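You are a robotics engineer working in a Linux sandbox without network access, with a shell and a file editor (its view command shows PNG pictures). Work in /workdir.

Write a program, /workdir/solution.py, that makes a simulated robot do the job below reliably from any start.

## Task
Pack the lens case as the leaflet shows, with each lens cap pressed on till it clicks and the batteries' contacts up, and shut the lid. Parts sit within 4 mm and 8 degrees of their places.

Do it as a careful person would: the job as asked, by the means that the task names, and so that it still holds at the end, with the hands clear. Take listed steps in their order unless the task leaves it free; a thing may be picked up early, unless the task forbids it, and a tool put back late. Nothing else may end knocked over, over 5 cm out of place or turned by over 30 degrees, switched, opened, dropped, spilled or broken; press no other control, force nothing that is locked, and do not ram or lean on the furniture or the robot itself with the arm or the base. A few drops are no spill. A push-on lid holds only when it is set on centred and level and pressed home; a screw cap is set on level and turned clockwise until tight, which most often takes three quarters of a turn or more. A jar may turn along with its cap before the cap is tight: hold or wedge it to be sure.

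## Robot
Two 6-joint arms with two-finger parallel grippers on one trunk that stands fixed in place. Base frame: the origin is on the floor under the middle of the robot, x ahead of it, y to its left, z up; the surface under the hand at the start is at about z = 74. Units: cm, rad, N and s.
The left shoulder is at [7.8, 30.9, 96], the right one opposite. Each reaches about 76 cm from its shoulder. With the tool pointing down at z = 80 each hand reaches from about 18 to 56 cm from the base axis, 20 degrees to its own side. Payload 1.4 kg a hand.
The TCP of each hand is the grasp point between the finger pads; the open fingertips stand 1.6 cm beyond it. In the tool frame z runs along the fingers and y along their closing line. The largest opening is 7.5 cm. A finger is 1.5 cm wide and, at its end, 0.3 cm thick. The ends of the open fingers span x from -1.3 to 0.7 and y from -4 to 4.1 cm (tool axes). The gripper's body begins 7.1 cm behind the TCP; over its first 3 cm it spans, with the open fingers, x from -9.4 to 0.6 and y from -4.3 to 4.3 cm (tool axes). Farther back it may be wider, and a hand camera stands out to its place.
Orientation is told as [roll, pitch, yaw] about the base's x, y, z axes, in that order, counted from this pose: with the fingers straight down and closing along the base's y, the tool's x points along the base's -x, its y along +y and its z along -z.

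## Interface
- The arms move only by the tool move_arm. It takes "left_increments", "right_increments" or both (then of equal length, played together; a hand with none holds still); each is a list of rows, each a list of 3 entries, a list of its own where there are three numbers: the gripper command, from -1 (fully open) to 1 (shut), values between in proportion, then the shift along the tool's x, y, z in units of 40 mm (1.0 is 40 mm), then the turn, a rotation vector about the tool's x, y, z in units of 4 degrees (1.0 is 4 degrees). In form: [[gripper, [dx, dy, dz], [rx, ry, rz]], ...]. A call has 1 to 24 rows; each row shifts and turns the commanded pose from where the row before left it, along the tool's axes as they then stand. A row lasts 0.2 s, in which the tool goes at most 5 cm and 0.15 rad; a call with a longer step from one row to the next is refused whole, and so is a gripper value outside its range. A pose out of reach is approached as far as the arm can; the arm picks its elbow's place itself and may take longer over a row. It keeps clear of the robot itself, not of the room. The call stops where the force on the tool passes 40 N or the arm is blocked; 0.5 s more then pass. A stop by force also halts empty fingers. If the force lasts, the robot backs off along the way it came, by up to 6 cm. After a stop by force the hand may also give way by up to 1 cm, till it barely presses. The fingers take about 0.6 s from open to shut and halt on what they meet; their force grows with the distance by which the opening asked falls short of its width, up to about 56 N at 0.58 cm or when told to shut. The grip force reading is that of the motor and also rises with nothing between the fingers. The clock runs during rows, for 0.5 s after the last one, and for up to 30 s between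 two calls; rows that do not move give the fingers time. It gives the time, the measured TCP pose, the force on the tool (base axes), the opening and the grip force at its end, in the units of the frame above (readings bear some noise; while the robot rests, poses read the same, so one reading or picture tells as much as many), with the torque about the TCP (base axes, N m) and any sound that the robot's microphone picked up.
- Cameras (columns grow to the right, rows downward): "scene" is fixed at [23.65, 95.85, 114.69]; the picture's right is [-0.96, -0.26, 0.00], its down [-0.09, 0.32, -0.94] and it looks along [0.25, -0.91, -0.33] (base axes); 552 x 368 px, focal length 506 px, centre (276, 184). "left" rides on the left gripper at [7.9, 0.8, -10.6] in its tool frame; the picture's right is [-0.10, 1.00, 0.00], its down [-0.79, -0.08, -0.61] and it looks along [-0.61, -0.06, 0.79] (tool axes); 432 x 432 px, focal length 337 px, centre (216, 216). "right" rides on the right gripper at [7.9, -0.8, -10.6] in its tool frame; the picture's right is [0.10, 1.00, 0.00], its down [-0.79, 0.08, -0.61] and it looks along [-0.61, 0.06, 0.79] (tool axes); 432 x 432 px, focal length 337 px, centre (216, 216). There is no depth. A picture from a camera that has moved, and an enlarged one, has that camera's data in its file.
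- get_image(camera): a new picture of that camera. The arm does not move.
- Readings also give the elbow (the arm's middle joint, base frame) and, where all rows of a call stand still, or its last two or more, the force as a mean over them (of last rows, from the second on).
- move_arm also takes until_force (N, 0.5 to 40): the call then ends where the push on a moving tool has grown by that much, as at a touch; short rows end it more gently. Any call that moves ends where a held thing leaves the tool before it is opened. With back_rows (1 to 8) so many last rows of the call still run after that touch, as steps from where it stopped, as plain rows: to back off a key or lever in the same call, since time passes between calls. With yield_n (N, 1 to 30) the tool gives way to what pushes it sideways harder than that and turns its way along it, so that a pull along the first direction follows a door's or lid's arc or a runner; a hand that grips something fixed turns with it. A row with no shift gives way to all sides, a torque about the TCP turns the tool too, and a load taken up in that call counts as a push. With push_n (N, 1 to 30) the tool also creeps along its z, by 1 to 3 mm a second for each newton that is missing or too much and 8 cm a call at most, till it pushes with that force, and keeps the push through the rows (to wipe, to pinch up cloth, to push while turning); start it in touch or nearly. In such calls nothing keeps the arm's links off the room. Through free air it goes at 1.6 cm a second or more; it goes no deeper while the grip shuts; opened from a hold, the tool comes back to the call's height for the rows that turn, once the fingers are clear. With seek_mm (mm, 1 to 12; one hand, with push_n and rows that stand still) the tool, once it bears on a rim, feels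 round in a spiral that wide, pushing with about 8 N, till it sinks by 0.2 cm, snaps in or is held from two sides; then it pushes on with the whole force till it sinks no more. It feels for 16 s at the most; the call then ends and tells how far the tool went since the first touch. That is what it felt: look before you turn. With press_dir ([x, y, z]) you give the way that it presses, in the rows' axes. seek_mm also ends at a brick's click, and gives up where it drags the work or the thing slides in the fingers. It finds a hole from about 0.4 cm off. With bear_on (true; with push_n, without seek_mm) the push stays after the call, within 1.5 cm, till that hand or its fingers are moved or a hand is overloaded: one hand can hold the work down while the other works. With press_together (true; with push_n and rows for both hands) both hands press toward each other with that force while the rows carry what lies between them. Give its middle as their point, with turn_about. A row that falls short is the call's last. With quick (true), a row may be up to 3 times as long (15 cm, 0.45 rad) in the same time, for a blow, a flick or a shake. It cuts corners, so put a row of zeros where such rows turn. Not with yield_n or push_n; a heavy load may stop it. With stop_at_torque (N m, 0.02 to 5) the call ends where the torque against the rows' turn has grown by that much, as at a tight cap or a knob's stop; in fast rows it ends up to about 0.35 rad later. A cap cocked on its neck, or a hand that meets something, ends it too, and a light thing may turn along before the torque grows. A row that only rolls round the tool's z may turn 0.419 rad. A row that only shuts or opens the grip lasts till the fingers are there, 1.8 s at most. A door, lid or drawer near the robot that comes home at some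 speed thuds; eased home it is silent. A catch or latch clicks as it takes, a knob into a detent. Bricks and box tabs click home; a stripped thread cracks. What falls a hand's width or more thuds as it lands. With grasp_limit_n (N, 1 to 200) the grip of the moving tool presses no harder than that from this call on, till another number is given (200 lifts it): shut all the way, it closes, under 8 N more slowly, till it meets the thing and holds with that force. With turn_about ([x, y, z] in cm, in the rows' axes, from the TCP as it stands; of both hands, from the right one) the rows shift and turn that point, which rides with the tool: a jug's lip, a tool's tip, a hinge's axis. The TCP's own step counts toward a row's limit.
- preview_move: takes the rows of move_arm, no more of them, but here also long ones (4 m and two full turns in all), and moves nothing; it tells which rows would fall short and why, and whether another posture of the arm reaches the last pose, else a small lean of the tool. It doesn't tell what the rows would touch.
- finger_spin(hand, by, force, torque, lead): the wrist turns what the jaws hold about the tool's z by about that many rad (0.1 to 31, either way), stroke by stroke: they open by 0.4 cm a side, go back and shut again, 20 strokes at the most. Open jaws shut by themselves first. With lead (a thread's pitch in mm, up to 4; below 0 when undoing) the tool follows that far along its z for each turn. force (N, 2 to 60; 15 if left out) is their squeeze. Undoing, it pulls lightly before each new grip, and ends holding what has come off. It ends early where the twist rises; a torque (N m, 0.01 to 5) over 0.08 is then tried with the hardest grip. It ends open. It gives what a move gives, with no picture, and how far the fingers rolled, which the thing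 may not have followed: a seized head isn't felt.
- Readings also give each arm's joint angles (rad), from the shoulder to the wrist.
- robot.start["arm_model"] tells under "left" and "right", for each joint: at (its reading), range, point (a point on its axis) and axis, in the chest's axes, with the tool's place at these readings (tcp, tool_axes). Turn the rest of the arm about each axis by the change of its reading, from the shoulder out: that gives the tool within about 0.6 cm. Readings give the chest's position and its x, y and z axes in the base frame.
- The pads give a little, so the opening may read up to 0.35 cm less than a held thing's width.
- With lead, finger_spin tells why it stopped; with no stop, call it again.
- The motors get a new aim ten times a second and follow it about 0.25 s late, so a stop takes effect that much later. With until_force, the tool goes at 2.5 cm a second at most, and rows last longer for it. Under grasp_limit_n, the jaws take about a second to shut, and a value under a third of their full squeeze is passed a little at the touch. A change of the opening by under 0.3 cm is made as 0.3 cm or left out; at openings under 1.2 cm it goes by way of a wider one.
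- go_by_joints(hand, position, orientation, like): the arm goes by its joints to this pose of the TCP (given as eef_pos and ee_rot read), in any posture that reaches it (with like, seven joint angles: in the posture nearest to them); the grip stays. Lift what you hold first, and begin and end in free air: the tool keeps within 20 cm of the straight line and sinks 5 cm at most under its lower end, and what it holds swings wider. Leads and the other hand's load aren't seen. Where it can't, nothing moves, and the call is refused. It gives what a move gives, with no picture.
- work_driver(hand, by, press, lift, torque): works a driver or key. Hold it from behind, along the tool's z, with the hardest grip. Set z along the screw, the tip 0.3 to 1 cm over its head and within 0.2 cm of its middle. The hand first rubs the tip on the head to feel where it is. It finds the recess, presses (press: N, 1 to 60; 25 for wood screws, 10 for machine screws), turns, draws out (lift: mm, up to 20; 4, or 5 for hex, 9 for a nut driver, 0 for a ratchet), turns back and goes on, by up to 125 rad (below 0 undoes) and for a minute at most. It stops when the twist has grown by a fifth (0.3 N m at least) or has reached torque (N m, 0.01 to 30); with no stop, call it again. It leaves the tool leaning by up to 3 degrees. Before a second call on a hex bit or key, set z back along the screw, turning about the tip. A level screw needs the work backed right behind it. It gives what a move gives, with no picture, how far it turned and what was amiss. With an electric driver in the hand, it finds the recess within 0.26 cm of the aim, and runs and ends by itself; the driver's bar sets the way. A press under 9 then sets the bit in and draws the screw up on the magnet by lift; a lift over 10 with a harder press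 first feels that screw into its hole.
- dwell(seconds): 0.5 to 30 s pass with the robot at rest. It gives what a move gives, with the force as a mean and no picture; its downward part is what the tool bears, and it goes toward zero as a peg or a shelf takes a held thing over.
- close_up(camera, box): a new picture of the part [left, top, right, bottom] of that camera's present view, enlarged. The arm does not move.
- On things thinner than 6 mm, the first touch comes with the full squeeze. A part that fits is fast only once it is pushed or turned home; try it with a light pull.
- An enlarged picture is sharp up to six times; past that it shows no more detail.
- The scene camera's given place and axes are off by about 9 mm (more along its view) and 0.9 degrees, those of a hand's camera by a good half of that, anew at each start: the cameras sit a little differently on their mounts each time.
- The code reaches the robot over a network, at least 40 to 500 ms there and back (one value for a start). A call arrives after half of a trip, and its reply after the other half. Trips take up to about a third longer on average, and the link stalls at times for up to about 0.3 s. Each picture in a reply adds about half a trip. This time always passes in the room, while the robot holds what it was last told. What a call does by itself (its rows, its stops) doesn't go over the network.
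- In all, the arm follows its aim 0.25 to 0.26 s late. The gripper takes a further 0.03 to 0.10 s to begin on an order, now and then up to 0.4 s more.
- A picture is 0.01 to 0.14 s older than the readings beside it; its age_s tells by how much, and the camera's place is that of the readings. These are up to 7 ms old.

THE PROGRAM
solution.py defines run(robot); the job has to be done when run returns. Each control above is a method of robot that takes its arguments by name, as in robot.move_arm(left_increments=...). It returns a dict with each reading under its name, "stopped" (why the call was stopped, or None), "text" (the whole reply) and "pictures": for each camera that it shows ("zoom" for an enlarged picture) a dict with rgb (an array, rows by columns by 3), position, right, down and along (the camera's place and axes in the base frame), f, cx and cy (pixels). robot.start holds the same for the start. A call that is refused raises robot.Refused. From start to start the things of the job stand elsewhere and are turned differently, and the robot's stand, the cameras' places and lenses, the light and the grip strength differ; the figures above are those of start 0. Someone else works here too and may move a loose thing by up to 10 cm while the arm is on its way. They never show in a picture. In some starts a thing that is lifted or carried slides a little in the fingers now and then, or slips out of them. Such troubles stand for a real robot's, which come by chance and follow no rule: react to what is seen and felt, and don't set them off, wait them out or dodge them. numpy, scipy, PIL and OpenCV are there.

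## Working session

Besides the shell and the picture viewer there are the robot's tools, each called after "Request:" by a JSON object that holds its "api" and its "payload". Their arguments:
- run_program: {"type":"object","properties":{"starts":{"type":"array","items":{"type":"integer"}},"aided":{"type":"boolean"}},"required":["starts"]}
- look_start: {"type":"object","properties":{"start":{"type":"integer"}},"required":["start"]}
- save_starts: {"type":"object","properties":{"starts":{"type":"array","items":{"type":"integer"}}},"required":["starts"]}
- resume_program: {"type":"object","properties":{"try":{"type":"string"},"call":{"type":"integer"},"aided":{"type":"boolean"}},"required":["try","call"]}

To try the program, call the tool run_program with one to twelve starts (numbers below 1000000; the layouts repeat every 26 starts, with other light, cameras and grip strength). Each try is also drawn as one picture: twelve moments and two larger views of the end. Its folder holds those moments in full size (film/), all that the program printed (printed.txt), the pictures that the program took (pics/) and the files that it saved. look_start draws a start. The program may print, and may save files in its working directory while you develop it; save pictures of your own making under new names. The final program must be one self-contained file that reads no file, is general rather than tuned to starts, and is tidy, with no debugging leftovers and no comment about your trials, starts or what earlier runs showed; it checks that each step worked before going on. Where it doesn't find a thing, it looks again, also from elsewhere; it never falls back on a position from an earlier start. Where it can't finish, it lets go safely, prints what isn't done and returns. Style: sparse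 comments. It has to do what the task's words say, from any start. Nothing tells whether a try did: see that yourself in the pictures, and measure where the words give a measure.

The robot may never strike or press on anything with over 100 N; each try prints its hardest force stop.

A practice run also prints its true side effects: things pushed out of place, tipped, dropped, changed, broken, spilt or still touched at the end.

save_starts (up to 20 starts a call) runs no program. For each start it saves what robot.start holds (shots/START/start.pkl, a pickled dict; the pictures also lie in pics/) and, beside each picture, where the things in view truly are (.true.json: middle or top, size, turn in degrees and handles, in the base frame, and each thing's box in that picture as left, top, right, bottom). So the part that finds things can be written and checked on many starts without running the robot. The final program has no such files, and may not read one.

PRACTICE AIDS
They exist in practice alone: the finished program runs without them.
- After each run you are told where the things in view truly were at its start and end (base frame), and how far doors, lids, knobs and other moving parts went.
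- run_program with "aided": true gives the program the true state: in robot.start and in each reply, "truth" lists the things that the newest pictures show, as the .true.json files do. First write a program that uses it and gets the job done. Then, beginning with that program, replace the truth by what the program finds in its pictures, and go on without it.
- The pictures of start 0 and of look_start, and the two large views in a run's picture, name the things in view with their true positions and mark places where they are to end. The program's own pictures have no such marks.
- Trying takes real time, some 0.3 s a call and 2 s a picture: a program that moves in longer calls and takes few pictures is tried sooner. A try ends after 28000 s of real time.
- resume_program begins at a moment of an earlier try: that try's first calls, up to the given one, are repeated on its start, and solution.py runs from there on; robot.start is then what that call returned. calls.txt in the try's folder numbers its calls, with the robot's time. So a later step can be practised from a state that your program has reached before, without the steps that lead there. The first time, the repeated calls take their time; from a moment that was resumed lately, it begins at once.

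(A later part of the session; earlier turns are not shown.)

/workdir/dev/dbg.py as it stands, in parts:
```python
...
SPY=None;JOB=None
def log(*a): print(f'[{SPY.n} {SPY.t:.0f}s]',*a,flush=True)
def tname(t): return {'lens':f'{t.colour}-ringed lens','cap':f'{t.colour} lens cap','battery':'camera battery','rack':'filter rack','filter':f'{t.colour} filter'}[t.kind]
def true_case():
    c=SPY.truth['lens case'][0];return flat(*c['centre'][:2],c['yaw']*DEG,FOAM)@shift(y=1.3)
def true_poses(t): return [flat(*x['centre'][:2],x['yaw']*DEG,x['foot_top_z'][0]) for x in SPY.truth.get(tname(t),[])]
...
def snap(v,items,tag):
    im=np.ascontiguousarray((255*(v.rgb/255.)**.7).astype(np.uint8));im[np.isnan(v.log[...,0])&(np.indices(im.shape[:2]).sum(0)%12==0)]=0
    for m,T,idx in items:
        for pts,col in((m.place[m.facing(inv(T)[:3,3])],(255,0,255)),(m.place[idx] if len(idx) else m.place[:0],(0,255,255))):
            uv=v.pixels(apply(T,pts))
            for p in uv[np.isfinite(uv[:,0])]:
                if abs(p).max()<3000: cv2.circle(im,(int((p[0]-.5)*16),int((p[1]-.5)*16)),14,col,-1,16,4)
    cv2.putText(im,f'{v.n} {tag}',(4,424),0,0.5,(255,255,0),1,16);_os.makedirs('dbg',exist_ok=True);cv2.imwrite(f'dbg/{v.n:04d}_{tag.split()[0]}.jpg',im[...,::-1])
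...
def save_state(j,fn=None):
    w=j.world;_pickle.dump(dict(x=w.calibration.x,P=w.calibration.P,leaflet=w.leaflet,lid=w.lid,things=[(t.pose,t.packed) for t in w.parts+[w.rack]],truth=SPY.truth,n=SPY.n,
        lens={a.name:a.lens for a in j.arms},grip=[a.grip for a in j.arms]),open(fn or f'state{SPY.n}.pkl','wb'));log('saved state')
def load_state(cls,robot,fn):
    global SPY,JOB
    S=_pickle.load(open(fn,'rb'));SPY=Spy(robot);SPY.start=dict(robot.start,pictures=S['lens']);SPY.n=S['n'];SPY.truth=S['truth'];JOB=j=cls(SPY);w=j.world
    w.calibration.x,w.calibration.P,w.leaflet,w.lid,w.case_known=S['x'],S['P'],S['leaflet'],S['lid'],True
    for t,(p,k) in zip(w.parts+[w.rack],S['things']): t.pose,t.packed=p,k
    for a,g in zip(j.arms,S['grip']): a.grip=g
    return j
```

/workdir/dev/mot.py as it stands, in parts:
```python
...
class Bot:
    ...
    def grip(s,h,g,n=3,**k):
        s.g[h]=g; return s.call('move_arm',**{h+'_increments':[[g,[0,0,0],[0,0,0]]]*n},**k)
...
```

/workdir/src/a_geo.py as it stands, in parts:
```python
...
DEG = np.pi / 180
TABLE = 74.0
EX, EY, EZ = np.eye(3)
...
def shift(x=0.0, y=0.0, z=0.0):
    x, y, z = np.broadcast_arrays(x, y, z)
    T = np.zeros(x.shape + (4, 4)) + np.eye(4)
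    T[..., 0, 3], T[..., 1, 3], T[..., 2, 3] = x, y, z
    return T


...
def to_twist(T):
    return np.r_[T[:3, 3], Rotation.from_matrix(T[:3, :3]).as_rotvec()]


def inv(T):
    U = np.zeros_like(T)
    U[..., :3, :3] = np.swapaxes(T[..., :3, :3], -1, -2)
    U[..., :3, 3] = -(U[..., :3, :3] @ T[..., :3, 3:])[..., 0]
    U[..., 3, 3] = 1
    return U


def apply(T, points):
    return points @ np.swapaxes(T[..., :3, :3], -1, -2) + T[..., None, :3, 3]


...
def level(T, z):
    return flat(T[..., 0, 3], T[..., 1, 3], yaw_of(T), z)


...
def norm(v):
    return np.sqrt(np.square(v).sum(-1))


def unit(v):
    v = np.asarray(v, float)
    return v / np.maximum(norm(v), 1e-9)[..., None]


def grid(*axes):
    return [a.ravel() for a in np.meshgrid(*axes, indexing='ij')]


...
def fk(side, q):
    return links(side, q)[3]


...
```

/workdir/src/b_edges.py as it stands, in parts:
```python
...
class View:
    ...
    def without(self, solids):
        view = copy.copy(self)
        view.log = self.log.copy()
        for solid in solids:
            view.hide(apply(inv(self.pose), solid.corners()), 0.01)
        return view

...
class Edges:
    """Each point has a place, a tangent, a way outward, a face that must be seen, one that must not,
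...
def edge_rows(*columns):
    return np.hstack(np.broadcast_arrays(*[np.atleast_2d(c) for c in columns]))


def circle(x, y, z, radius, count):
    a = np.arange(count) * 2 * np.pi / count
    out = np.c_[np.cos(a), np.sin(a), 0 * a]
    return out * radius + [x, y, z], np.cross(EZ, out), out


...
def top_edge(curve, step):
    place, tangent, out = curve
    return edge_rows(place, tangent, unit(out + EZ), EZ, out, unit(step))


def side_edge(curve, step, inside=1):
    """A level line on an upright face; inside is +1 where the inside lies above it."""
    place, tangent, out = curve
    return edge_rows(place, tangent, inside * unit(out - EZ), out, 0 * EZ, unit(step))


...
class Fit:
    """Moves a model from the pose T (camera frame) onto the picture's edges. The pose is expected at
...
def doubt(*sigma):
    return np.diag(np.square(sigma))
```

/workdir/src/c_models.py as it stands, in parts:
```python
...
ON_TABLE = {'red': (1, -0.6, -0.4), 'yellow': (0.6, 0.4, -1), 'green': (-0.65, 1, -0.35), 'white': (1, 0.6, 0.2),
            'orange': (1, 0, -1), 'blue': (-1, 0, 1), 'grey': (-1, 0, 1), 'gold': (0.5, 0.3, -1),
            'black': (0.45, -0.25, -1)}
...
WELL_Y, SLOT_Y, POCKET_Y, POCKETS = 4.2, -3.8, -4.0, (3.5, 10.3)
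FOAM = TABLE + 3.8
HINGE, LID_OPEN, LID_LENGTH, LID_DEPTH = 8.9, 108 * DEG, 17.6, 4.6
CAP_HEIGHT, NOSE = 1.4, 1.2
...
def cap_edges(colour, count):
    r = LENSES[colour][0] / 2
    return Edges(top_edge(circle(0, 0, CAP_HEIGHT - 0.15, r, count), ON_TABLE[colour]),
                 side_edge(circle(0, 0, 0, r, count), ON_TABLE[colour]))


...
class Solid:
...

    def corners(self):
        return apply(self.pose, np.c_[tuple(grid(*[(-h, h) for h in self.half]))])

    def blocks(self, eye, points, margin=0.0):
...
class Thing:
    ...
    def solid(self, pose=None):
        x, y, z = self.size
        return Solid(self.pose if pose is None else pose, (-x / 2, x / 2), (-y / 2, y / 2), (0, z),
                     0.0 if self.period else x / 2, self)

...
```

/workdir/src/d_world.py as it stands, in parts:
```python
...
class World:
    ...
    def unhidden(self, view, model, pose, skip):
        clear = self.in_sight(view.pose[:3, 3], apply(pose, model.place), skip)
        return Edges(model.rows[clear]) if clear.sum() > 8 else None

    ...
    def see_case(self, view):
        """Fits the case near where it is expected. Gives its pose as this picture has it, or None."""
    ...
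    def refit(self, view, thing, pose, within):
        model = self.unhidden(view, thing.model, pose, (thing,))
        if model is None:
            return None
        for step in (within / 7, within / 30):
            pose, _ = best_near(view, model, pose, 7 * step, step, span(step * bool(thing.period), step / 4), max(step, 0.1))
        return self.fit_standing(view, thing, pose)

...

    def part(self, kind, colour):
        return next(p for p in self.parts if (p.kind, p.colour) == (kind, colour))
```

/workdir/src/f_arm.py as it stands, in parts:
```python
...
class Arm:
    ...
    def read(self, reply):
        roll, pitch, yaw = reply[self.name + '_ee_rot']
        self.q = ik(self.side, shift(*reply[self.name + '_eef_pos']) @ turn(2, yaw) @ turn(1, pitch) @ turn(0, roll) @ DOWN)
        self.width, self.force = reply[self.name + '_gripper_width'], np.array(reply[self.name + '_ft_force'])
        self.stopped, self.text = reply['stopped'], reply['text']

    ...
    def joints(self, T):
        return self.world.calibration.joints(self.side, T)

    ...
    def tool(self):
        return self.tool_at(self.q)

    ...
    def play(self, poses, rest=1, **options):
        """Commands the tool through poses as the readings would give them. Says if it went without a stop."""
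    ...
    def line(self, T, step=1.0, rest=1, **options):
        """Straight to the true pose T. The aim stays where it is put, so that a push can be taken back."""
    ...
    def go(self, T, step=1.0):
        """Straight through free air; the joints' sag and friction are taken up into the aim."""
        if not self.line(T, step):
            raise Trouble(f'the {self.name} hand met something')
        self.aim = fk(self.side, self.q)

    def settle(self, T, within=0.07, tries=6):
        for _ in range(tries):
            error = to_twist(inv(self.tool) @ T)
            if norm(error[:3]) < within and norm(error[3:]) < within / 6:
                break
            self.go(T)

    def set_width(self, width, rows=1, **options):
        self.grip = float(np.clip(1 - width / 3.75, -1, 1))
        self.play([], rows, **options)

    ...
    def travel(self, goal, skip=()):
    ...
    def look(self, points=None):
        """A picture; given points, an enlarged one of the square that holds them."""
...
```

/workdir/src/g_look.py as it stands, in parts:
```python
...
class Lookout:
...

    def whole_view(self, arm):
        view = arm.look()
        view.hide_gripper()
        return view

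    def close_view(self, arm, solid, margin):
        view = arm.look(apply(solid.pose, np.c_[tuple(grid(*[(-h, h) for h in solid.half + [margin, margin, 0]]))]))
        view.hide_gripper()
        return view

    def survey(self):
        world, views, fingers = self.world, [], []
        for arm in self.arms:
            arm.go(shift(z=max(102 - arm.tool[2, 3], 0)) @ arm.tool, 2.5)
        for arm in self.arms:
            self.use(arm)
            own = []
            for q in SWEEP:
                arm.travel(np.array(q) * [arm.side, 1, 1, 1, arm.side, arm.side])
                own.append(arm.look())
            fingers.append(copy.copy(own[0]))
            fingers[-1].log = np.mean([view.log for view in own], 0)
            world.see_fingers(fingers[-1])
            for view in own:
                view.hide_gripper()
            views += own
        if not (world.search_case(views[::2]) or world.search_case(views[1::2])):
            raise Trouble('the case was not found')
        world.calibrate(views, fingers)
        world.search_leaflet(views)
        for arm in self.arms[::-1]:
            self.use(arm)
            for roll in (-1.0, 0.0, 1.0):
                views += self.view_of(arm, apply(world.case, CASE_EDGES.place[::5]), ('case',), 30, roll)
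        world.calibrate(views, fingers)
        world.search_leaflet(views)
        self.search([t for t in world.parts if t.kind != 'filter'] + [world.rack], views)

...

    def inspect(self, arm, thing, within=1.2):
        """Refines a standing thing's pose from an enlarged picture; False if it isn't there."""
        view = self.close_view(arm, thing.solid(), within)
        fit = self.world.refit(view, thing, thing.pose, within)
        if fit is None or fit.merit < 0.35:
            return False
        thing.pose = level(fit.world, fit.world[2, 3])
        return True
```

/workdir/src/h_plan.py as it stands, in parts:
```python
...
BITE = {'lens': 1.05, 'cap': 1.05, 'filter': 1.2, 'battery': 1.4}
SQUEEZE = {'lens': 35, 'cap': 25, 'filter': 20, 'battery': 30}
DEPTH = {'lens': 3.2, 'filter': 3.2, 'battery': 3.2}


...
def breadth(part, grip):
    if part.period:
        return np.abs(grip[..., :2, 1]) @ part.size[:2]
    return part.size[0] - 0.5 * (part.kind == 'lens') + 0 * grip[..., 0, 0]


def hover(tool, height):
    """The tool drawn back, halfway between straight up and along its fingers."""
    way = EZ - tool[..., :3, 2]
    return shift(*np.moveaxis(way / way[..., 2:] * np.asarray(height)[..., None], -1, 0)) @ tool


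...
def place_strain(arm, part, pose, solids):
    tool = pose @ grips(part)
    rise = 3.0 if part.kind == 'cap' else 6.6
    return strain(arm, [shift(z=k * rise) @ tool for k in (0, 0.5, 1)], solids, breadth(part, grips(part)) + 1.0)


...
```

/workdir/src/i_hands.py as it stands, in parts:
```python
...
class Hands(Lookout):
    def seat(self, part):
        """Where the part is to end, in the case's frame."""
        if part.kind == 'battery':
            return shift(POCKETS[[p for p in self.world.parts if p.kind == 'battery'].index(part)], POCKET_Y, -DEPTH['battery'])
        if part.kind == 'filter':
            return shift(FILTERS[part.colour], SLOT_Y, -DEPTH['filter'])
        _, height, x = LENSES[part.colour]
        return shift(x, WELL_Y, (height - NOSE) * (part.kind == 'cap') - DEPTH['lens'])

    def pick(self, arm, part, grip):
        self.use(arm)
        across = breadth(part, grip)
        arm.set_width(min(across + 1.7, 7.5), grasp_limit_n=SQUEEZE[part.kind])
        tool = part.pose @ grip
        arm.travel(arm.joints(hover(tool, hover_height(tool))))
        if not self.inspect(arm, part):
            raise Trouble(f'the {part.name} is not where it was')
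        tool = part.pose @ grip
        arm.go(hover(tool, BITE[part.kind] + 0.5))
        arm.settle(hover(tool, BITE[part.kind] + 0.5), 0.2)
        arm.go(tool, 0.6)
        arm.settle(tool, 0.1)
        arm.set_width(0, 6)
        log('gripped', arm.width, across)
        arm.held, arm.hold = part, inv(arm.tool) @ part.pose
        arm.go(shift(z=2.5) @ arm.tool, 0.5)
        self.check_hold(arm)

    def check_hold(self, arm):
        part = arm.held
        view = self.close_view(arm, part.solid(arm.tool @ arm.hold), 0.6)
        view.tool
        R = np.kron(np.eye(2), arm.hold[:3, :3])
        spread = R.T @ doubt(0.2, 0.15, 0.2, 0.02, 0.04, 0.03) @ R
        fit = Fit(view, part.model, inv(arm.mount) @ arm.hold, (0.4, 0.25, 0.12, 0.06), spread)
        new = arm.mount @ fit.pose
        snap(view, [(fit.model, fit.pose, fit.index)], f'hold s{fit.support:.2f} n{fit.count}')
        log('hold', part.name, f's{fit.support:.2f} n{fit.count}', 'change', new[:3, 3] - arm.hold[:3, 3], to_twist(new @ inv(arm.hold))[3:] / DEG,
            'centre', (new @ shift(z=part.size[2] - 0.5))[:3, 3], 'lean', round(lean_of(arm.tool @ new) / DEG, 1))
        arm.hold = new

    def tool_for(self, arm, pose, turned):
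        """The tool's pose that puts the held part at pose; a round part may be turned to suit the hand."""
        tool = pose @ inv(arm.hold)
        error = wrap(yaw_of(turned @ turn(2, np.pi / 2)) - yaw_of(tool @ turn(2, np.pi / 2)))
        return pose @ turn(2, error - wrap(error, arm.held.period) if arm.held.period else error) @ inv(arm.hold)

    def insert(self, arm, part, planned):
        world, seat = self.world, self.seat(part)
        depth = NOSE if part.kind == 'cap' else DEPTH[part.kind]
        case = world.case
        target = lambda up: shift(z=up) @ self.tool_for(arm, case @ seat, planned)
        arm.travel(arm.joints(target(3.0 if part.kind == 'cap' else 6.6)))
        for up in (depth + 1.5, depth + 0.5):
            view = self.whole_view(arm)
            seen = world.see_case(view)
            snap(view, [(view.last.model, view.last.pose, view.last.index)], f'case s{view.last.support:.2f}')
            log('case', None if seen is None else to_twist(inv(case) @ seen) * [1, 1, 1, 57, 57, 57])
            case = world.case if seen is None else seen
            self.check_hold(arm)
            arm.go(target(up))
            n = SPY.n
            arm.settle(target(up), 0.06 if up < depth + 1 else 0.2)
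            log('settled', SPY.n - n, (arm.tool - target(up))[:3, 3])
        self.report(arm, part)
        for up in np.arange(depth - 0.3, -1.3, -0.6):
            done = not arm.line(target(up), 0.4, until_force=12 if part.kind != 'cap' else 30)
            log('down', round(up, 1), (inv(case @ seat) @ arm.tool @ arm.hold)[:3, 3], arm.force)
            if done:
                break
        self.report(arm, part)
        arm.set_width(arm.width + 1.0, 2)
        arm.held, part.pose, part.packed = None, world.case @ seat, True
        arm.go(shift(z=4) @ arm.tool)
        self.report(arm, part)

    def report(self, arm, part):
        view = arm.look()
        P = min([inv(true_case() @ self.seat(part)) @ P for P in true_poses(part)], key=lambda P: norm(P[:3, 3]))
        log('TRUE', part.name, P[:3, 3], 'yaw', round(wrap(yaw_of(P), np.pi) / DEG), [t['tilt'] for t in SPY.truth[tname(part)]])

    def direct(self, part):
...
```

View /workdir/view/a.png

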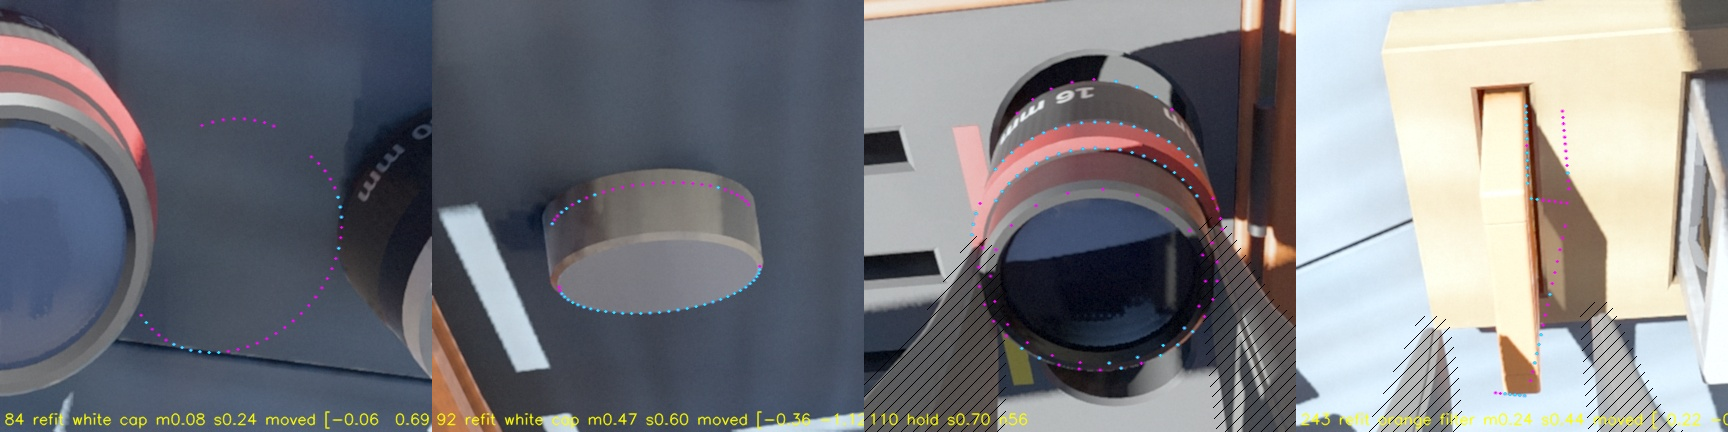

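```bash
cd /workdir; python - <<'E'
p='src/c_models.py';s=open(p).read()
s=s.replace('''    return Edges(top_edge(circle(0, 0, CAP_HEIGHT - 0.15, r, count), ON_TABLE[colour]),
                 side_edge(circle(0, 0, 0, r, count), ON_TABLE[colour]))''','''    place, tangent, out = circle(0, 0, CAP_HEIGHT, r, count)
    bevel, step = unit(out + EZ), unit(ON_TABLE[colour])
    return Edges(edge_rows(place - 0.12 * EZ, tangent, bevel, bevel, out, step),
                 edge_rows(place - 0.12 * out, tangent, bevel, EZ, bevel - 0.07 * EZ, step),
                 side_edge(circle(0, 0, 0, r, count), step))''')
s=s.replace('''    def corners(self):
        return apply(self.pose, np.c_[tuple(grid(*[(-h, h) for h in self.half]))])
''','''    def corners(self, margin=0.0):
        if self.radius:
            return apply(self.pose, np.vstack([circle(0, 0, z * self.half[2], self.radius + margin, 20)[0] for z in (-1, 1)]))
        return apply(self.pose, np.c_[tuple(grid(*[(-h, h) for h in self.half + [margin, margin, 0]]))])
''')
s=s.replace("FOAM = TABLE + 3.8","FOAM, DEPTH = TABLE + 3.8, 3.0")
open(p,'w').write(s)
p='src/h_plan.py';s=open(p).read()
s=s.replace("DEPTH = {'lens': 3.2, 'filter': 3.2, 'battery': 3.2}\n","")
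s=s.replace("rise = 3.0 if part.kind == 'cap' else 6.6","rise = 3.0 if part.kind == 'cap' else DEPTH + 3.5")
open(p,'w').write(s)
p='src/f_arm.py';s=open(p).read()
i=s.index("    def settle");j=s.index("    def set_width")
s=s[:i]+'''    def settle(self, T, within, height=0.15):
        """Nudges the hand till it rests at T; the joints stick and slip by about a millimetre."""
        for _ in range(12):
            error = T[:3, 3] - self.tool[:3, 3]
            askew = to_twist(inv(self.tool) @ T)[3:] * [1, 1, 0.6]
            if norm(askew) > 1.2 * DEG or norm(error) > 0.4:
                self.go(T)
            elif norm(error[:2]) > within or abs(error[2]) > height:
                error *= [1, 1, abs(error[2]) > height / 2]
                self.play([shift(*error * 0.75) @ self.aim], 0)
            else:
                break
        self.aim = fk(self.side, self.q)

'''+s[j:]
open(p,'w').write(s)
p='src/g_look.py';s=open(p).read()
i=s.index("    def close_view");j=s.index("    def survey")
s=s[:i]+s[j:]
s=s.replace('''    def whole_view(self, arm):
        view = arm.look()
''','''    def view(self, arm, points=None):
        view = arm.look(points)
''').replace("self.whole_view(","self.view(")
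i=s.index("    def inspect")
s=s[:i]+'''    def inspect(self, arm, thing, within=1.2):
        """Refines a standing thing's pose from an enlarged picture; False if it isn't there."""
        world = self.world
        seen = world.rack if thing.kind == 'filter' else thing
        fit = world.refit(self.view(arm, seen.solid().corners(within)), seen, seen.pose, within)
        if fit is None or fit.merit < 0.35:
            return False
        world.move(seen, level(fit.world, fit.world[2, 3]))
        return True
'''
open(p,'w').write(s)
p='src/d_world.py';s=open(p).read()
s=s.replace('''    def part(self''','''    def move(self, thing, pose):
        if thing is self.rack:
            for part in self.parts:
                if part.kind == 'filter' and part.pose is not None and not part.packed:
                    part.pose = pose @ inv(thing.pose) @ part.pose
        thing.pose = pose

    def part(self''')
open(p,'w').write(s)
p='src/i_hands.py';s=open(p).read()
s=s.replace("-DEPTH['battery']","-DEPTH").replace("-DEPTH['filter']","-DEPTH").replace("DEPTH['lens']","DEPTH")
s=s.replace("arm.settle(tool, 0.1)","arm.settle(tool, 0.12, 0.1)").replace("        arm.settle(hover(tool, BITE[part.kind] + 0.5), 0.2)","        arm.settle(hover(tool, BITE[part.kind] + 0.5), 0.25, 0.4)")
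i=s.index("    def check_hold");j=s.index("        R = np.kron")
s=s[:i]+'''    def check_hold(self, arm, view=None):
        part = arm.held
        view = view or self.view(arm, part.solid(arm.tool @ arm.hold).corners(0.6))
'''+s[j:]
s=s.replace("        arm.hold = new\n","        arm.hold, part.pose = new, arm.tool @ new\n")
i=s.index("    def insert");j=s.index("    def report")
s=s[:i]+'''    def sight(self, arm, part):
        """The place of the held part, as the hand's camera has it from here."""
        world = self.world
        part.pose = arm.tool @ arm.hold
        view = self.view(arm).without([part.solid()])
        case = world.see_case(view)
        if case is not None: snap(view, [(view.last.model, view.last.pose, view.last.index)], f'case s{view.last.support:.2f}')
        log('case', None if case is None else to_twist(inv(world.case) @ case) * [1, 1, 1, 57, 57, 57])
        case = world.case if case is None else case
        if part.kind != 'cap':
            self.check_hold(arm)
            return case @ self.seat(part)
        lens = world.part('lens', part.colour)
        lens.pose = case @ self.seat(lens)
        view = self.view(arm, np.vstack([part.solid().corners(0.4), shift(z=DEPTH)[:3, 3] + lens.solid().corners(0.3)[:20]]))
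        self.check_hold(arm, view)
        view = view.without([part.solid()])
        model = world.unhidden(view, lens.model, lens.pose, (lens, part))
        fit = Fit(view, model, inv(view.pose) @ lens.pose, (0.35, 0.2, 0.1, 0.06), doubt(0.15, 0.15, 0.04, 0.003, 0.003, 0.001))
        snap(view, [(fit.model, fit.pose, fit.index)], f'lens s{fit.support:.2f}')
        log('lens', f's{fit.support:.2f} n{fit.count}', (inv(lens.pose) @ fit.world)[:3, 3], 'cap', (inv(fit.world @ shift(z=lens.size[2] - NOSE)) @ part.pose)[:3, 3])
        return fit.world @ shift(z=lens.size[2] - NOSE)

    def insert(self, arm, part, planned):
        world = self.world
        depth = NOSE if part.kind == 'cap' else DEPTH
        goal = world.case @ self.seat(part)
        target = lambda up: shift(z=up) @ self.tool_for(arm, goal, planned)
        where = lambda: (inv(goal) @ arm.tool @ arm.hold)[:3, 3]
        arm.travel(arm.joints(target(3.0 if part.kind == 'cap' else DEPTH + 3.5)))
        goal = self.sight(arm, part)
        arm.go(target(depth + 0.7))
        arm.settle(target(depth + 0.7), 0.15, 0.25)
        goal = self.sight(arm, part)
        n = SPY.n
        arm.go(target(depth + 0.3), 0.3)
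        arm.settle(target(depth + 0.3), 0.05 if part.kind == 'cap' else 0.08)
        log('settled', SPY.n - n, where())
        self.report(arm, part)
        for up in (depth - 0.9, -0.3) + ((-1.5, -2.5, -3.5, -4.5) if part.kind == 'cap' else (-0.9,)):
            done = not arm.line(target(up), 0.25)
            log('down', round(up, 1), where(), arm.force, arm.width)
            if done or 'click' in arm.text or where()[2] > depth - 0.3:
                break
        arm.line(target(where()[2]), 0.5)
        log('back', where(), arm.force)
        if part.kind == 'cap': self.sight(arm, part)
        self.report(arm, part)
        arm.set_width(arm.width + 1.0, 2)
        arm.held, part.pose, part.packed = None, world.case @ self.seat(part), True
        arm.go(shift(z=4) @ arm.tool)
        self.report(arm, part)

'''+s[j:]
s=s.replace("[t['tilt'] for t in SPY.truth[tname(part)]])","[t['tilt'] for t in SPY.truth[tname(part)]], (inv(true_case()) @ (true_poses(part)[0] - true_poses(self.world.part('lens', part.colour))[0]))[:3, 3] if part.kind == 'cap' else '')")
open(p,'w').write(s)
E
cat > dev/x2.py <<'E'
def run(robot):
    j=load_state(Hands,robot,'/workdir/runs/014_start22/state92.pkl')
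    try:
        for k in (0,1,2,4,5,6,8,9,12):
            p=j.world.parts[k];cost,arm,grip,planned=j.direct(p);log('PLAN',p.name,round(cost,2),arm.name,np.degrees(np.arccos(-grip[2,2])).round(),breadth(p,grip))
            if cost<99:
                j.pick(arm,p,grip);j.insert(arm,p,planned);save_state(j)
    except Exception: _tb.print_exc()
E
python dev/build.py dev/dbg.py dev/x2.py
```

```text
1433 lines
```

Request:
{"api": "resume_program", "payload": {"try": "014_start22", "call": 92, "aided": true}}

```text
start 22: the program ran to its end; ended at 374 s after 144 calls; force stops 0; side effects: none; picture: runs/017_start22/film.png
truly, at the start (base frame, cm): lens case middle [38.1, 0.0, 75.9], turned -90.0 degrees; red-ringed lens middle [30.7, 25.0, 76.4], turned -84.0 degrees; yellow-ringed lens middle [50.8, 41.0, 76.6], turned 71.0 degrees; green-ringed lens middle [35.1, 42.7, 76.7], turned -130.0 degrees; white-ringed lens middle [30.1, 34.7, 76.9], turned -120.0 degrees; orange filter middle [47.4, 24.5, 77.1], turned -111.0 degrees; blue filter middle [50.4, 32.4, 77.1], turned -111.0 degrees; grey filter middle [48.9, 28.5, 77.1], turned -111.0 degrees; camera battery middle [58.7, -30.3, 76.6], turned 54.0 degrees; camera battery middle [46.2, -25.8, 76.6], turned -128.0 degrees; red lens cap middle [27.2, -23.6, 74.7], turned -163.0 degrees; yellow lens cap middle [53.9, -21.9, 74.7], turned 44.0 degrees; green lens cap middle [35.4, -23.4, 74.7], turned 60.0 degrees; lens case lid middle [54.0, -0.1, 85.5], turned to 108.0 degrees (shut 0.0, open 108.0); filter rack middle [48.9, 28.5, 75.0], turned -111.0 degrees
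truly, at the end (base frame, cm): lens case middle [38.1, 0.0, 75.9], turned -90.0 degrees; red-ringed lens middle [43.8, 10.6, 77.2], turned -158.0 degrees; yellow-ringed lens middle [43.6, 3.3, 77.4], turned -44.0 degrees; green-ringed lens middle [43.6, -4.1, 77.5], turned 139.0 degrees; orange filter middle [47.4, 24.5, 77.1], turned -111.0 degrees; blue filter middle [50.4, 32.4, 77.1], turned -111.0 degrees; grey filter middle [48.9, 28.5, 77.1], turned -111.0 degrees; camera battery middle [58.7, -30.3, 76.6], turned 54.0 degrees; camera battery middle [46.2, -25.8, 76.6], turned -128.0 degrees; red lens cap middle [44.1, 10.5, 79.7], turned -95.0 degrees; yellow lens cap middle [53.9, -21.9, 74.7], turned 44.0 degrees; green lens cap middle [35.4, -23.4, 74.7], turned 60.0 degrees; lens case lid middle [54.0, -0.1, 85.5], turned to 108.0 degrees (shut 0.0, open 108.0); filter rack middle [48.9, 28.5, 75.0], turned -111.0 degrees
truly, parts that move: lens case lid turns from 0 (shut) to 108 (open) degrees: 108 at the start, 108 to 108 on the way, 108 at the end
ean 0.5
[186 301s] settled 8 [0.1  0.04 3.41]
[187 301s] TRUE green lens [0.32 0.1  3.2 ] yaw 50 [0] 
[188 303s] down 2.1 [ 0.03 -0.1   2.38] [ 1.4 -0.9 -1.2] 3.99
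[189 306s] down -0.3 [-0.03 -0.08  0.21] [-0.6  0.5 -0.9] 3.99
[190 308s] down -0.9 [-0.02 -0.02  0.12] [ 2.1 -1.5  2.3] 3.99
[191 309s] back [-0.01 -0.03  0.17] [-0.2 -1.3 -0.6]
[192 309s] TRUE green lens [0.22 0.   0.  ] yaw 50 [0] 
[195 313s] TRUE green lens [0.22 0.   0.  ] yaw 50 [0] 
[195 313s] saved state
[195 313s] PLAN red cap 2.03 left 24.0 5.5
[198 317s] refit red cap m1.00 s1.00 moved [-0.17 -0.26  0.11]
[206 330s] gripped 5.4 5.5
[208 332s] hold red cap s1.00 n49 change [ 0.01 -0.02  0.04] [-0.2  -0.48  0.2 ] centre [0.31 0.03 1.69] lean 0.3
[210 337s] case [-0.12  0.24  0.02  0.21  0.02  0.24]
[211 337s] hold red cap s0.84 n41 change [ 0.05  0.01 -0.11] [ 0.3  -0.62 -0.29] centre [0.37 0.04 1.57] lean 1.7
[211 337s] lens s0.85 n35 [0.13 0.03 0.04] cap [ 0.34 -0.83  3.59]
[214 340s] case [-0.08  0.19  0.04  0.19  0.01  0.15]
[215 340s] hold red cap s0.98 n48 change [-0.01 -0.02  0.04] [ 0.36  0.16 -0.34] centre [0.35 0.03 1.61] lean 0.7
[215 340s] lens s1.00 n33 [0.12 0.03 0.04] cap [-0.03  0.13  1.85]
[218 344s] settled 3 [-0.01  0.    1.43]
[219 344s] TRUE red cap [0.02 0.2  1.2 ] yaw -2 [1] [-0.2  0.1  4.8]
[220 347s] down 0.3 [0.19 0.15 0.86] [-0.7  0.1  2.9] 5.4
[221 348s] down -0.3 [0.2  0.21 0.61] [-1.4  0.3  2.3] 5.4
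[222 350s] down -1.5 [0.17 0.26 0.48] [-2.8  1.5 11.2] 5.4
[223 352s] down -2.5 [0.15 0.36 0.39] [-4.5  2.1 15.3] 5.4
[224 354s] down -3.5 [0.11 0.52 0.12] [-5.4  2.1 16.9] 5.4
[225 356s] down -4.5 [ 0.06  0.76 -0.2 ] [-7.7  2.8 22.1] 5.4
[226 358s] back [0.07 0.68 0.12] [-1.6  0.6  0.7]
[227 358s] case [ 0.01  0.12  0.01  0.15 -0.06  0.09]
[228 358s] hold red cap s0.21 n10 change [ 0.08 -0.12  0.04] [ 0.43  0.88 -0.39] centre [ 0.42 -0.08  1.66] lean 1.2
[228 358s] lens s1.00 n23 [0.06 0.08 0.02] cap [0.13 0.59 0.11]
[229 358s] TRUE red cap [ 0.22  0.5  -0.1 ] yaw -5 [16] [0.1 0.3 3.5]
[232 363s] TRUE red cap [ 0.22  0.5  -0.1 ] yaw -5 [16] [0.1 0.3 3.5]
[232 363s] saved state
[232 363s] PLAN yellow cap 1.9 right 0.0 5.1
[236 373s] refit yellow cap NONE
Traceback (most recent call last):
  File "solution.py", line 1432, in run
    j.pick(arm,p,grip);j.insert(arm,p,planned);save_state(j)
    ~~~~~~^^^^^^^^^^^^
  File "solution.py", line 1262, in pick
    raise Trouble(f'the {part.name} is not where it was')
<run_path>.Trouble: the yellow cap is not where it was
```

```bash
cd /workdir && wc -l src/*.py dev/*.py && cat src/a_geo.py src/b_edges.py
```

```text
   138 src/a_geo.py
   204 src/b_edges.py
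   201 src/c_models.py
   273 src/d_world.py
    35 src/e_body.py
   205 src/f_arm.py
   120 src/g_look.py
    64 src/h_plan.py
   117 src/i_hands.py
    39 dev/ard.py
    89 dev/ba.py
     4 dev/build.py
    32 dev/common.py
    64 dev/dbg.py
    43 dev/dims.py
    24 dev/emod.py
    35 dev/fing.py
    11 dev/hue.py
    48 dev/kin.py
     8 dev/leaf.py
    55 dev/lib.py
    36 dev/mot.py
    11 dev/obs.py
     5 dev/sh.py
    27 dev/t1.py
    18 dev/t2.py
    33 dev/t3.py
    14 dev/t4.py
    11 dev/t5.py
     9 dev/t6.py
    38 dev/t7.py
    11 dev/tab.py
    10 dev/tcase.py
     9 dev/tp2.py
    19 dev/tp3.py
    13 dev/tparts.py
     7 dev/x1.py
     8 dev/x2.py
    15 dev/x3.py
  2103 total
"""Packs the lens case: lenses, caps, filters, batteries, then shuts the lid. Units: cm, rad, N."""
import copy

import cv2
import numpy as np
from scipy.spatial.transform import Rotation

cv2.setNumThreads(1)
DEG = np.pi / 180
TABLE = 74.0
EX, EY, EZ = np.eye(3)


# Rigid transforms, as 4 x 4 matrices with any leading axes.

def shift(x=0.0, y=0.0, z=0.0):
    x, y, z = np.broadcast_arrays(x, y, z)
    T = np.zeros(x.shape + (4, 4)) + np.eye(4)
    T[..., 0, 3], T[..., 1, 3], T[..., 2, 3] = x, y, z
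    return T


def turn(axis, angle):
    T = np.zeros(np.shape(angle) + (4, 4)) + np.eye(4)
    i, j = (axis + 1) % 3, (axis + 2) % 3
    T[..., i, i] = T[..., j, j] = np.cos(angle)
    T[..., j, i] = np.sin(angle)
    T[..., i, j] = -T[..., j, i]
    return T


def flat(x, y, yaw=0.0, z=TABLE):
    return shift(x, y, z) @ turn(2, yaw)


def from_twist(v):
    T = shift(*v[:3])
    T[:3, :3] = Rotation.from_rotvec(v[3:]).as_matrix()
    return T


def to_twist(T):
    return np.r_[T[:3, 3], Rotation.from_matrix(T[:3, :3]).as_rotvec()]


def inv(T):
    U = np.zeros_like(T)
    U[..., :3, :3] = np.swapaxes(T[..., :3, :3], -1, -2)
    U[..., :3, 3] = -(U[..., :3, :3] @ T[..., :3, 3:])[..., 0]
    U[..., 3, 3] = 1
    return U


def apply(T, points):
    return points @ np.swapaxes(T[..., :3, :3], -1, -2) + T[..., None, :3, 3]


def yaw_of(T):
    return np.arctan2(T[..., 1, 0], T[..., 0, 0])


def lean_of(T):
    return np.arccos(np.clip(T[..., 2, 2], -1, 1))


def level(T, z):
    return flat(T[..., 0, 3], T[..., 1, 3], yaw_of(T), z)


def wrap(angle, period=2 * np.pi):
    return (angle + period / 2) % period - period / 2


def norm(v):
    return np.sqrt(np.square(v).sum(-1))


def unit(v):
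    v = np.asarray(v, float)
    return v / np.maximum(norm(v), 1e-9)[..., None]


def grid(*axes):
    return [a.ravel() for a in np.meshgrid(*axes, indexing='ij')]


def span(half, step):
    n = int(round(half / step))
    return np.arange(-n, n + 1) * step


# Arm kinematics. side is +1 for the left arm and -1 for the right one.
# Joints: heading, shoulder, elbow, wrist pitch, wrist side, roll.

UPPER, FORE, WRIST, HAND, OFFSET, BEND = 26.4, 25.23, 7.41, 16.64, 4.4, 0.24
Q_LOW = np.array([-1.9, -1.1, BEND + 0.22, -1.5, -1.48, -2.0])
Q_HIGH = np.array([1.9, 1.7, 2.7, 1.5, 1.48, 2.0])
DOWN = np.diag([-1.0, 1.0, -1.0, 1.0])


def links(side, q):
    q = np.moveaxis(np.asarray(q, float), -1, 0)
    upper = shift(6, 30 * side, 96) @ turn(2, q[0]) @ shift(2) @ turn(1, q[1])
    fore = upper @ shift(z=UPPER) @ turn(1, q[2] - BEND)
    wrist = fore @ shift(z=FORE) @ turn(1, q[3] + BEND)
    tool = wrist @ shift(z=WRIST) @ turn(0, q[4]) @ turn(2, q[5]) @ shift(OFFSET, 0, HAND)
    return upper, fore, wrist, tool


def fk(side, q):
    return links(side, q)[3]


def ik(side, T):
    joint = T[..., :3, 3] - T[..., :3, :3] @ [OFFSET, 0, HAND] - [6, 30 * side, 96]
    heading = np.arctan2(joint[..., 1], joint[..., 0])
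    M = turn(2, -heading) @ T
    pitch = np.arctan2(M[..., 0, 2], M[..., 2, 2]) % (2 * np.pi)
    r = norm(joint[..., :2]) - 2 - WRIST * np.sin(pitch)
    z = joint[..., 2] - WRIST * np.cos(pitch)
    elbow = np.arccos(np.clip((r * r + z * z - UPPER ** 2 - FORE ** 2) / (2 * UPPER * FORE), -1, 1))
    shoulder = np.arctan2(r, z) - np.arctan2(FORE * np.sin(elbow), UPPER + FORE * np.cos(elbow))
    return np.stack([heading, shoulder, elbow + BEND, pitch - shoulder - elbow - BEND,
                     -np.arcsin(np.clip(M[..., 1, 2], -1, 1)), np.arctan2(M[..., 1, 0], M[..., 1, 1])], -1)


def slack(q):
    """How far the joints are from their limits; negative where the pose is out of reach."""
    return np.minimum(q - Q_LOW, Q_HIGH - q).min(-1)


def camera_mount(side):
    along = unit([-0.6097, -0.0593 * side, 0.7904])
    right = unit([-0.0975 * side, 0.9952, 0.0])
    right = unit(right - along * (right @ along))
    T = shift(7.96, 0.765 * side, -10.64)
    T[:3, :3] = np.c_[right, np.cross(along, right), along]
    return T


# Pictures, and models made of edge points that are matched against them.

def lookup(image, u, v):
    u, v = np.atleast_2d(u - 0.5).astype(np.float32), np.atleast_2d(v - 0.5).astype(np.float32)
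    return cv2.remap(image, u, v, cv2.INTER_LINEAR, borderValue=(np.nan,) * 4)


class View:
    """A hand camera's picture as log colour; what the gripper hides is NaN."""

    def __init__(self, picture, arm):
        self.arm, self.q, self.width = arm, arm.q.copy(), arm.width
        self.f, self.centre = picture['f'], np.array([picture['cx'], picture['cy']])
        rgb = np.asarray(picture['rgb'], np.float32)
        self.size = np.array(rgb.shape[1::-1])
        self.log = cv2.GaussianBlur(np.log((rgb + 12) / (330 - rgb)), (0, 0), 0.7)

    @property
    def tool(self):
        return self.arm.tool_at(self.q)

    @property
    def pose(self):
        return self.tool @ self.arm.mount

    def pixels(self, points):
        depth = np.where(points[..., 2:] > 1, points[..., 2:], np.nan)
        return points[..., :2] / depth * self.f + self.centre

    def hide(self, corners, margin):
        """Blanks the outline of a convex body whose corners are given in the camera's frame."""
        points = corners[:, :2] / np.maximum(corners[:, 2:], 0.5) * self.f + self.centre
        hull = cv2.convexHull(np.clip(points, -2e4, 2e4).astype(np.int32))
        mask = np.zeros(self.log.shape[:2], np.uint8)
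        cv2.fillConvexPoly(mask, hull, 1)
        cv2.polylines(mask, [hull], True, 1, max(1, int(2 * margin * self.f)))
        self.log[mask > 0] = np.nan

    def hide_gripper(self, margin=0.012):
        for hull in gripper_hulls(self.width):
            self.hide(apply(inv(self.arm.mount), hull), margin)

    def without(self, solids):
        view = copy.copy(self)
        view.log = self.log.copy()
        for solid in solids:
            view.hide(apply(inv(self.pose), solid.corners()), 0.01)
        return view

    def colours(self, T, points):
        """Log colour at points of a model whose pose in the world is T."""
        uv = np.nan_to_num(self.pixels(apply(inv(self.pose) @ T, points)), nan=-9)
        chunks = [lookup(self.log, *uv[k:k + 30000].T)[0] for k in range(0, len(uv), 30000)]
        return np.vstack(chunks + [np.zeros((0, 3))])


class Edges:
    """Each point has a place, a tangent, a way outward, a face that must be seen, one that must not,
    and the colour step expected from outside to inside (zero where any step will do)."""

    def __init__(self, *pieces):
        self.rows = np.vstack(pieces)
        self.place, self.tangent, self.out, self.front, self.back, self.step = np.split(self.rows, 6, 1)

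    def facing(self, eye):
        ray = unit(eye[..., None, :] - self.place)
        return ((ray * self.front).sum(-1) > 0.12) & ((ray * self.back).sum(-1) <= 0.05)


def edge_rows(*columns):
    return np.hstack(np.broadcast_arrays(*[np.atleast_2d(c) for c in columns]))


def circle(x, y, z, radius, count):
    a = np.arange(count) * 2 * np.pi / count
    out = np.c_[np.cos(a), np.sin(a), 0 * a]
    return out * radius + [x, y, z], np.cross(EZ, out), out


def oblong(x, y, z, length, width, spacing):
    parts = []
    for out, half, across in ((EX, length, width), (EY, width, length)):
        count = max(1, int(round(across / spacing)))
        along = (np.arange(count)[:, None] + 0.5 - count / 2) / count * (across - 0.1)
        for sign in (1, -1):
            tangent = np.cross(EZ, sign * out)
            parts.append(edge_rows([x, y, z] + sign * out * half / 2 + along * tangent, tangent, sign * out))
    return np.split(np.vstack(parts), 3, 1)


def marking(curve, step):
    return edge_rows(*curve, EZ, 0 * EZ, unit(step))


def top_edge(curve, step):
    place, tangent, out = curve
    return edge_rows(place, tangent, unit(out + EZ), EZ, out, unit(step))


def side_edge(curve, step, inside=1):
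    """A level line on an upright face; inside is +1 where the inside lies above it."""
    place, tangent, out = curve
    return edge_rows(place, tangent, inside * unit(out - EZ), out, 0 * EZ, unit(step))


def match(view, model, poses, gap):
    """For each pose in the world, how well the picture shows the model's steps, from -1 to 1."""
    if not len(poses):
        return np.zeros(0)
    channels, which = np.unique(model.step, axis=0, return_inverse=True)
    blur = max(0.3, 0.4 * gap * view.f / np.median(norm(poses[::17, :3, 3] - view.pose[:3, 3])))
    images = [cv2.GaussianBlur(view.log @ c.astype(np.float32) if c.any() else view.log, (0, 0), blur) for c in channels]
    lens = np.array([[view.f, 0, view.centre[0], 0], [0, view.f, view.centre[1], 0], [0, 0, 1, 0]])
    scores = []
    for start in range(0, len(poses), 2000):
        T = inv(view.pose) @ poses[start:start + 2000]
        P, eye = (lens @ T).astype(np.float32), inv(T)[:, :3, 3]
        eye = (eye / norm(eye)[:, None]).astype(np.float32)
        total, count, due = np.zeros((3, len(T)))
        for k, image in enumerate(images):
            pick = which.ravel() == k
            sides = []
            for sign in (-1, 1):
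                X = np.c_[model.place[pick] + sign * gap * model.out[pick], np.ones(pick.sum())].T.astype(np.float32)
                depth = 1 / np.maximum(P[:, 2] @ X, 1e-3)
                sides.append(lookup(image, P[:, 0] @ X * depth, P[:, 1] @ X * depth))
            step = sides[0] - sides[1] if image.ndim == 2 else 0.6 * norm(sides[0] - sides[1]) - 0.05
            facing = (eye @ model.front[pick].T.astype(np.float32) > 0.12) \
                & (eye @ model.back[pick].T.astype(np.float32) <= 0.05)
            seen = facing & (step == step)
            total += np.where(seen, np.clip(step * 3.3, -1, 1), 0).sum(1)
            count += seen.sum(1)
            due += facing.sum(1)
        scores.append(total / (0.65 * count + 0.35 * due + 1e-6))
    return np.concatenate(scores)


def find_edges(view, model, T, reach):
    """Looks up to reach (cm) across each edge of the model, posed at T in the camera's frame."""
    index = np.flatnonzero(model.facing(inv(T)[:3, 3]))
    X = apply(T, model.place[index])
    uv = view.pixels(X)
    along = unit(view.pixels(X + 0.01 * model.tangent[index] @ T[:3, :3].T) - uv)
    normal = np.c_[-along[:, 1], along[:, 0]]
    normal *= np.sign(((view.pixels(X + 0.01 * model.out[index] @ T[:3, :3].T) - uv) * normal).sum(1))[:, None]
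    keep = np.all((uv > 0) & (uv < view.size), 1) & np.isfinite(normal[:, 0])
    index, X, uv, normal = index[keep], X[keep], uv[keep], normal[keep]
    if not len(index):
        return index, uv, normal, np.zeros(0, bool)
    pixels = np.maximum(reach * view.f / X[:, 2], 2.0)
    pitch = np.maximum(pixels / 14, 0.5)
    offsets = np.arange(-17, 18) * pitch[:, None]
    line = lookup(view.log, uv[:, :1] + offsets * normal[:, :1], uv[:, 1:] + offsets * normal[:, 1:])
    step, offsets = line[:, :-4] - line[:, 4:], offsets[:, 3:-3]
    clear = np.isfinite(step[:, 11:20, 0]).all(1)
    step = np.nan_to_num(step)
    size, wanted = norm(step), model.step[index]
    strength = np.where(wanted.any(1)[:, None], (step * wanted[:, None]).sum(2), size)
    before, peak, after = strength[:, :-2], strength[:, 1:-1], strength[:, 2:]
    chroma = np.abs(wanted.sum(1))[:, None] < 0.9
    good = (peak >= before) & (peak > after) & (peak > 0.09) & (np.abs(offsets) <= pixels[:, None]) \
        & (peak > np.where(chroma, 0.15, 0.6) * size[:, 1:-1])
    merit = good * np.sqrt(np.abs(peak)) * np.exp(-0.7 * (offsets / pixels[:, None]) ** 2)
    at = np.arange(len(index)), merit.argmax(1)
    fine = 0.5 * (before[at] - after[at]) / np.minimum(before[at] - 2 * peak[at] + after[at], -1e-6)
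    found = uv + (offsets[at] + np.clip(fine, -1, 1) * pitch)[:, None] * normal
    return index[clear], found[clear], normal[clear], good[at][clear]


class Fit:
    """Moves a model from the pose T (camera frame) onto the picture's edges. The pose is expected at
    prior, with the covariance doubt along and about the model's axes."""

    def __init__(self, view, model, T, reaches, doubt, prior=None):
        prior, firmness = T if prior is None else prior, np.linalg.inv(doubt)
        self.info = np.zeros((6, 6))
        for reach in reaches:
            self.support, self.count, self.seen, self.index = 0.0, 0, 0.0, []
            index, found, normal, good = find_edges(view, model, T, reach)
            if good.sum() < 6:
                break
            place, found, normal = model.place[index[good]], found[good], normal[good]
            for _ in range(3):
                X = apply(T, place)
                scale = view.f / X[:, 2]
                error = np.nan_to_num(((found - view.pixels(X)) * normal).sum(1), nan=99)
                push = np.c_[normal, -(normal * X[:, :2]).sum(1) / X[:, 2]] * scale[:, None] @ T[:3, :3]
                J = np.c_[push, np.cross(place, push)]
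                weight = 0.5 / (np.maximum(reach * scale / 3, 0.6) ** 2 + error ** 2)
                self.info = J.T @ (J * weight[:, None])
                pull = J.T @ (weight * error) - firmness @ to_twist(inv(prior) @ T)
                T = T @ from_twist(np.linalg.solve(self.info + firmness, pull))
            self.index = index[good][np.abs(error) < np.maximum(0.05 * scale, 0.9)]
            self.count = len(self.index)
            self.support = self.count / len(index)
            self.seen = len(index) / max(1, model.facing(inv(T)[:3, 3]).sum())
        self.pose, self.world = T, view.pose @ T
        self.doubt = np.linalg.inv(self.info + firmness)


def doubt(*sigma):
    return np.diag(np.square(sigma))
```

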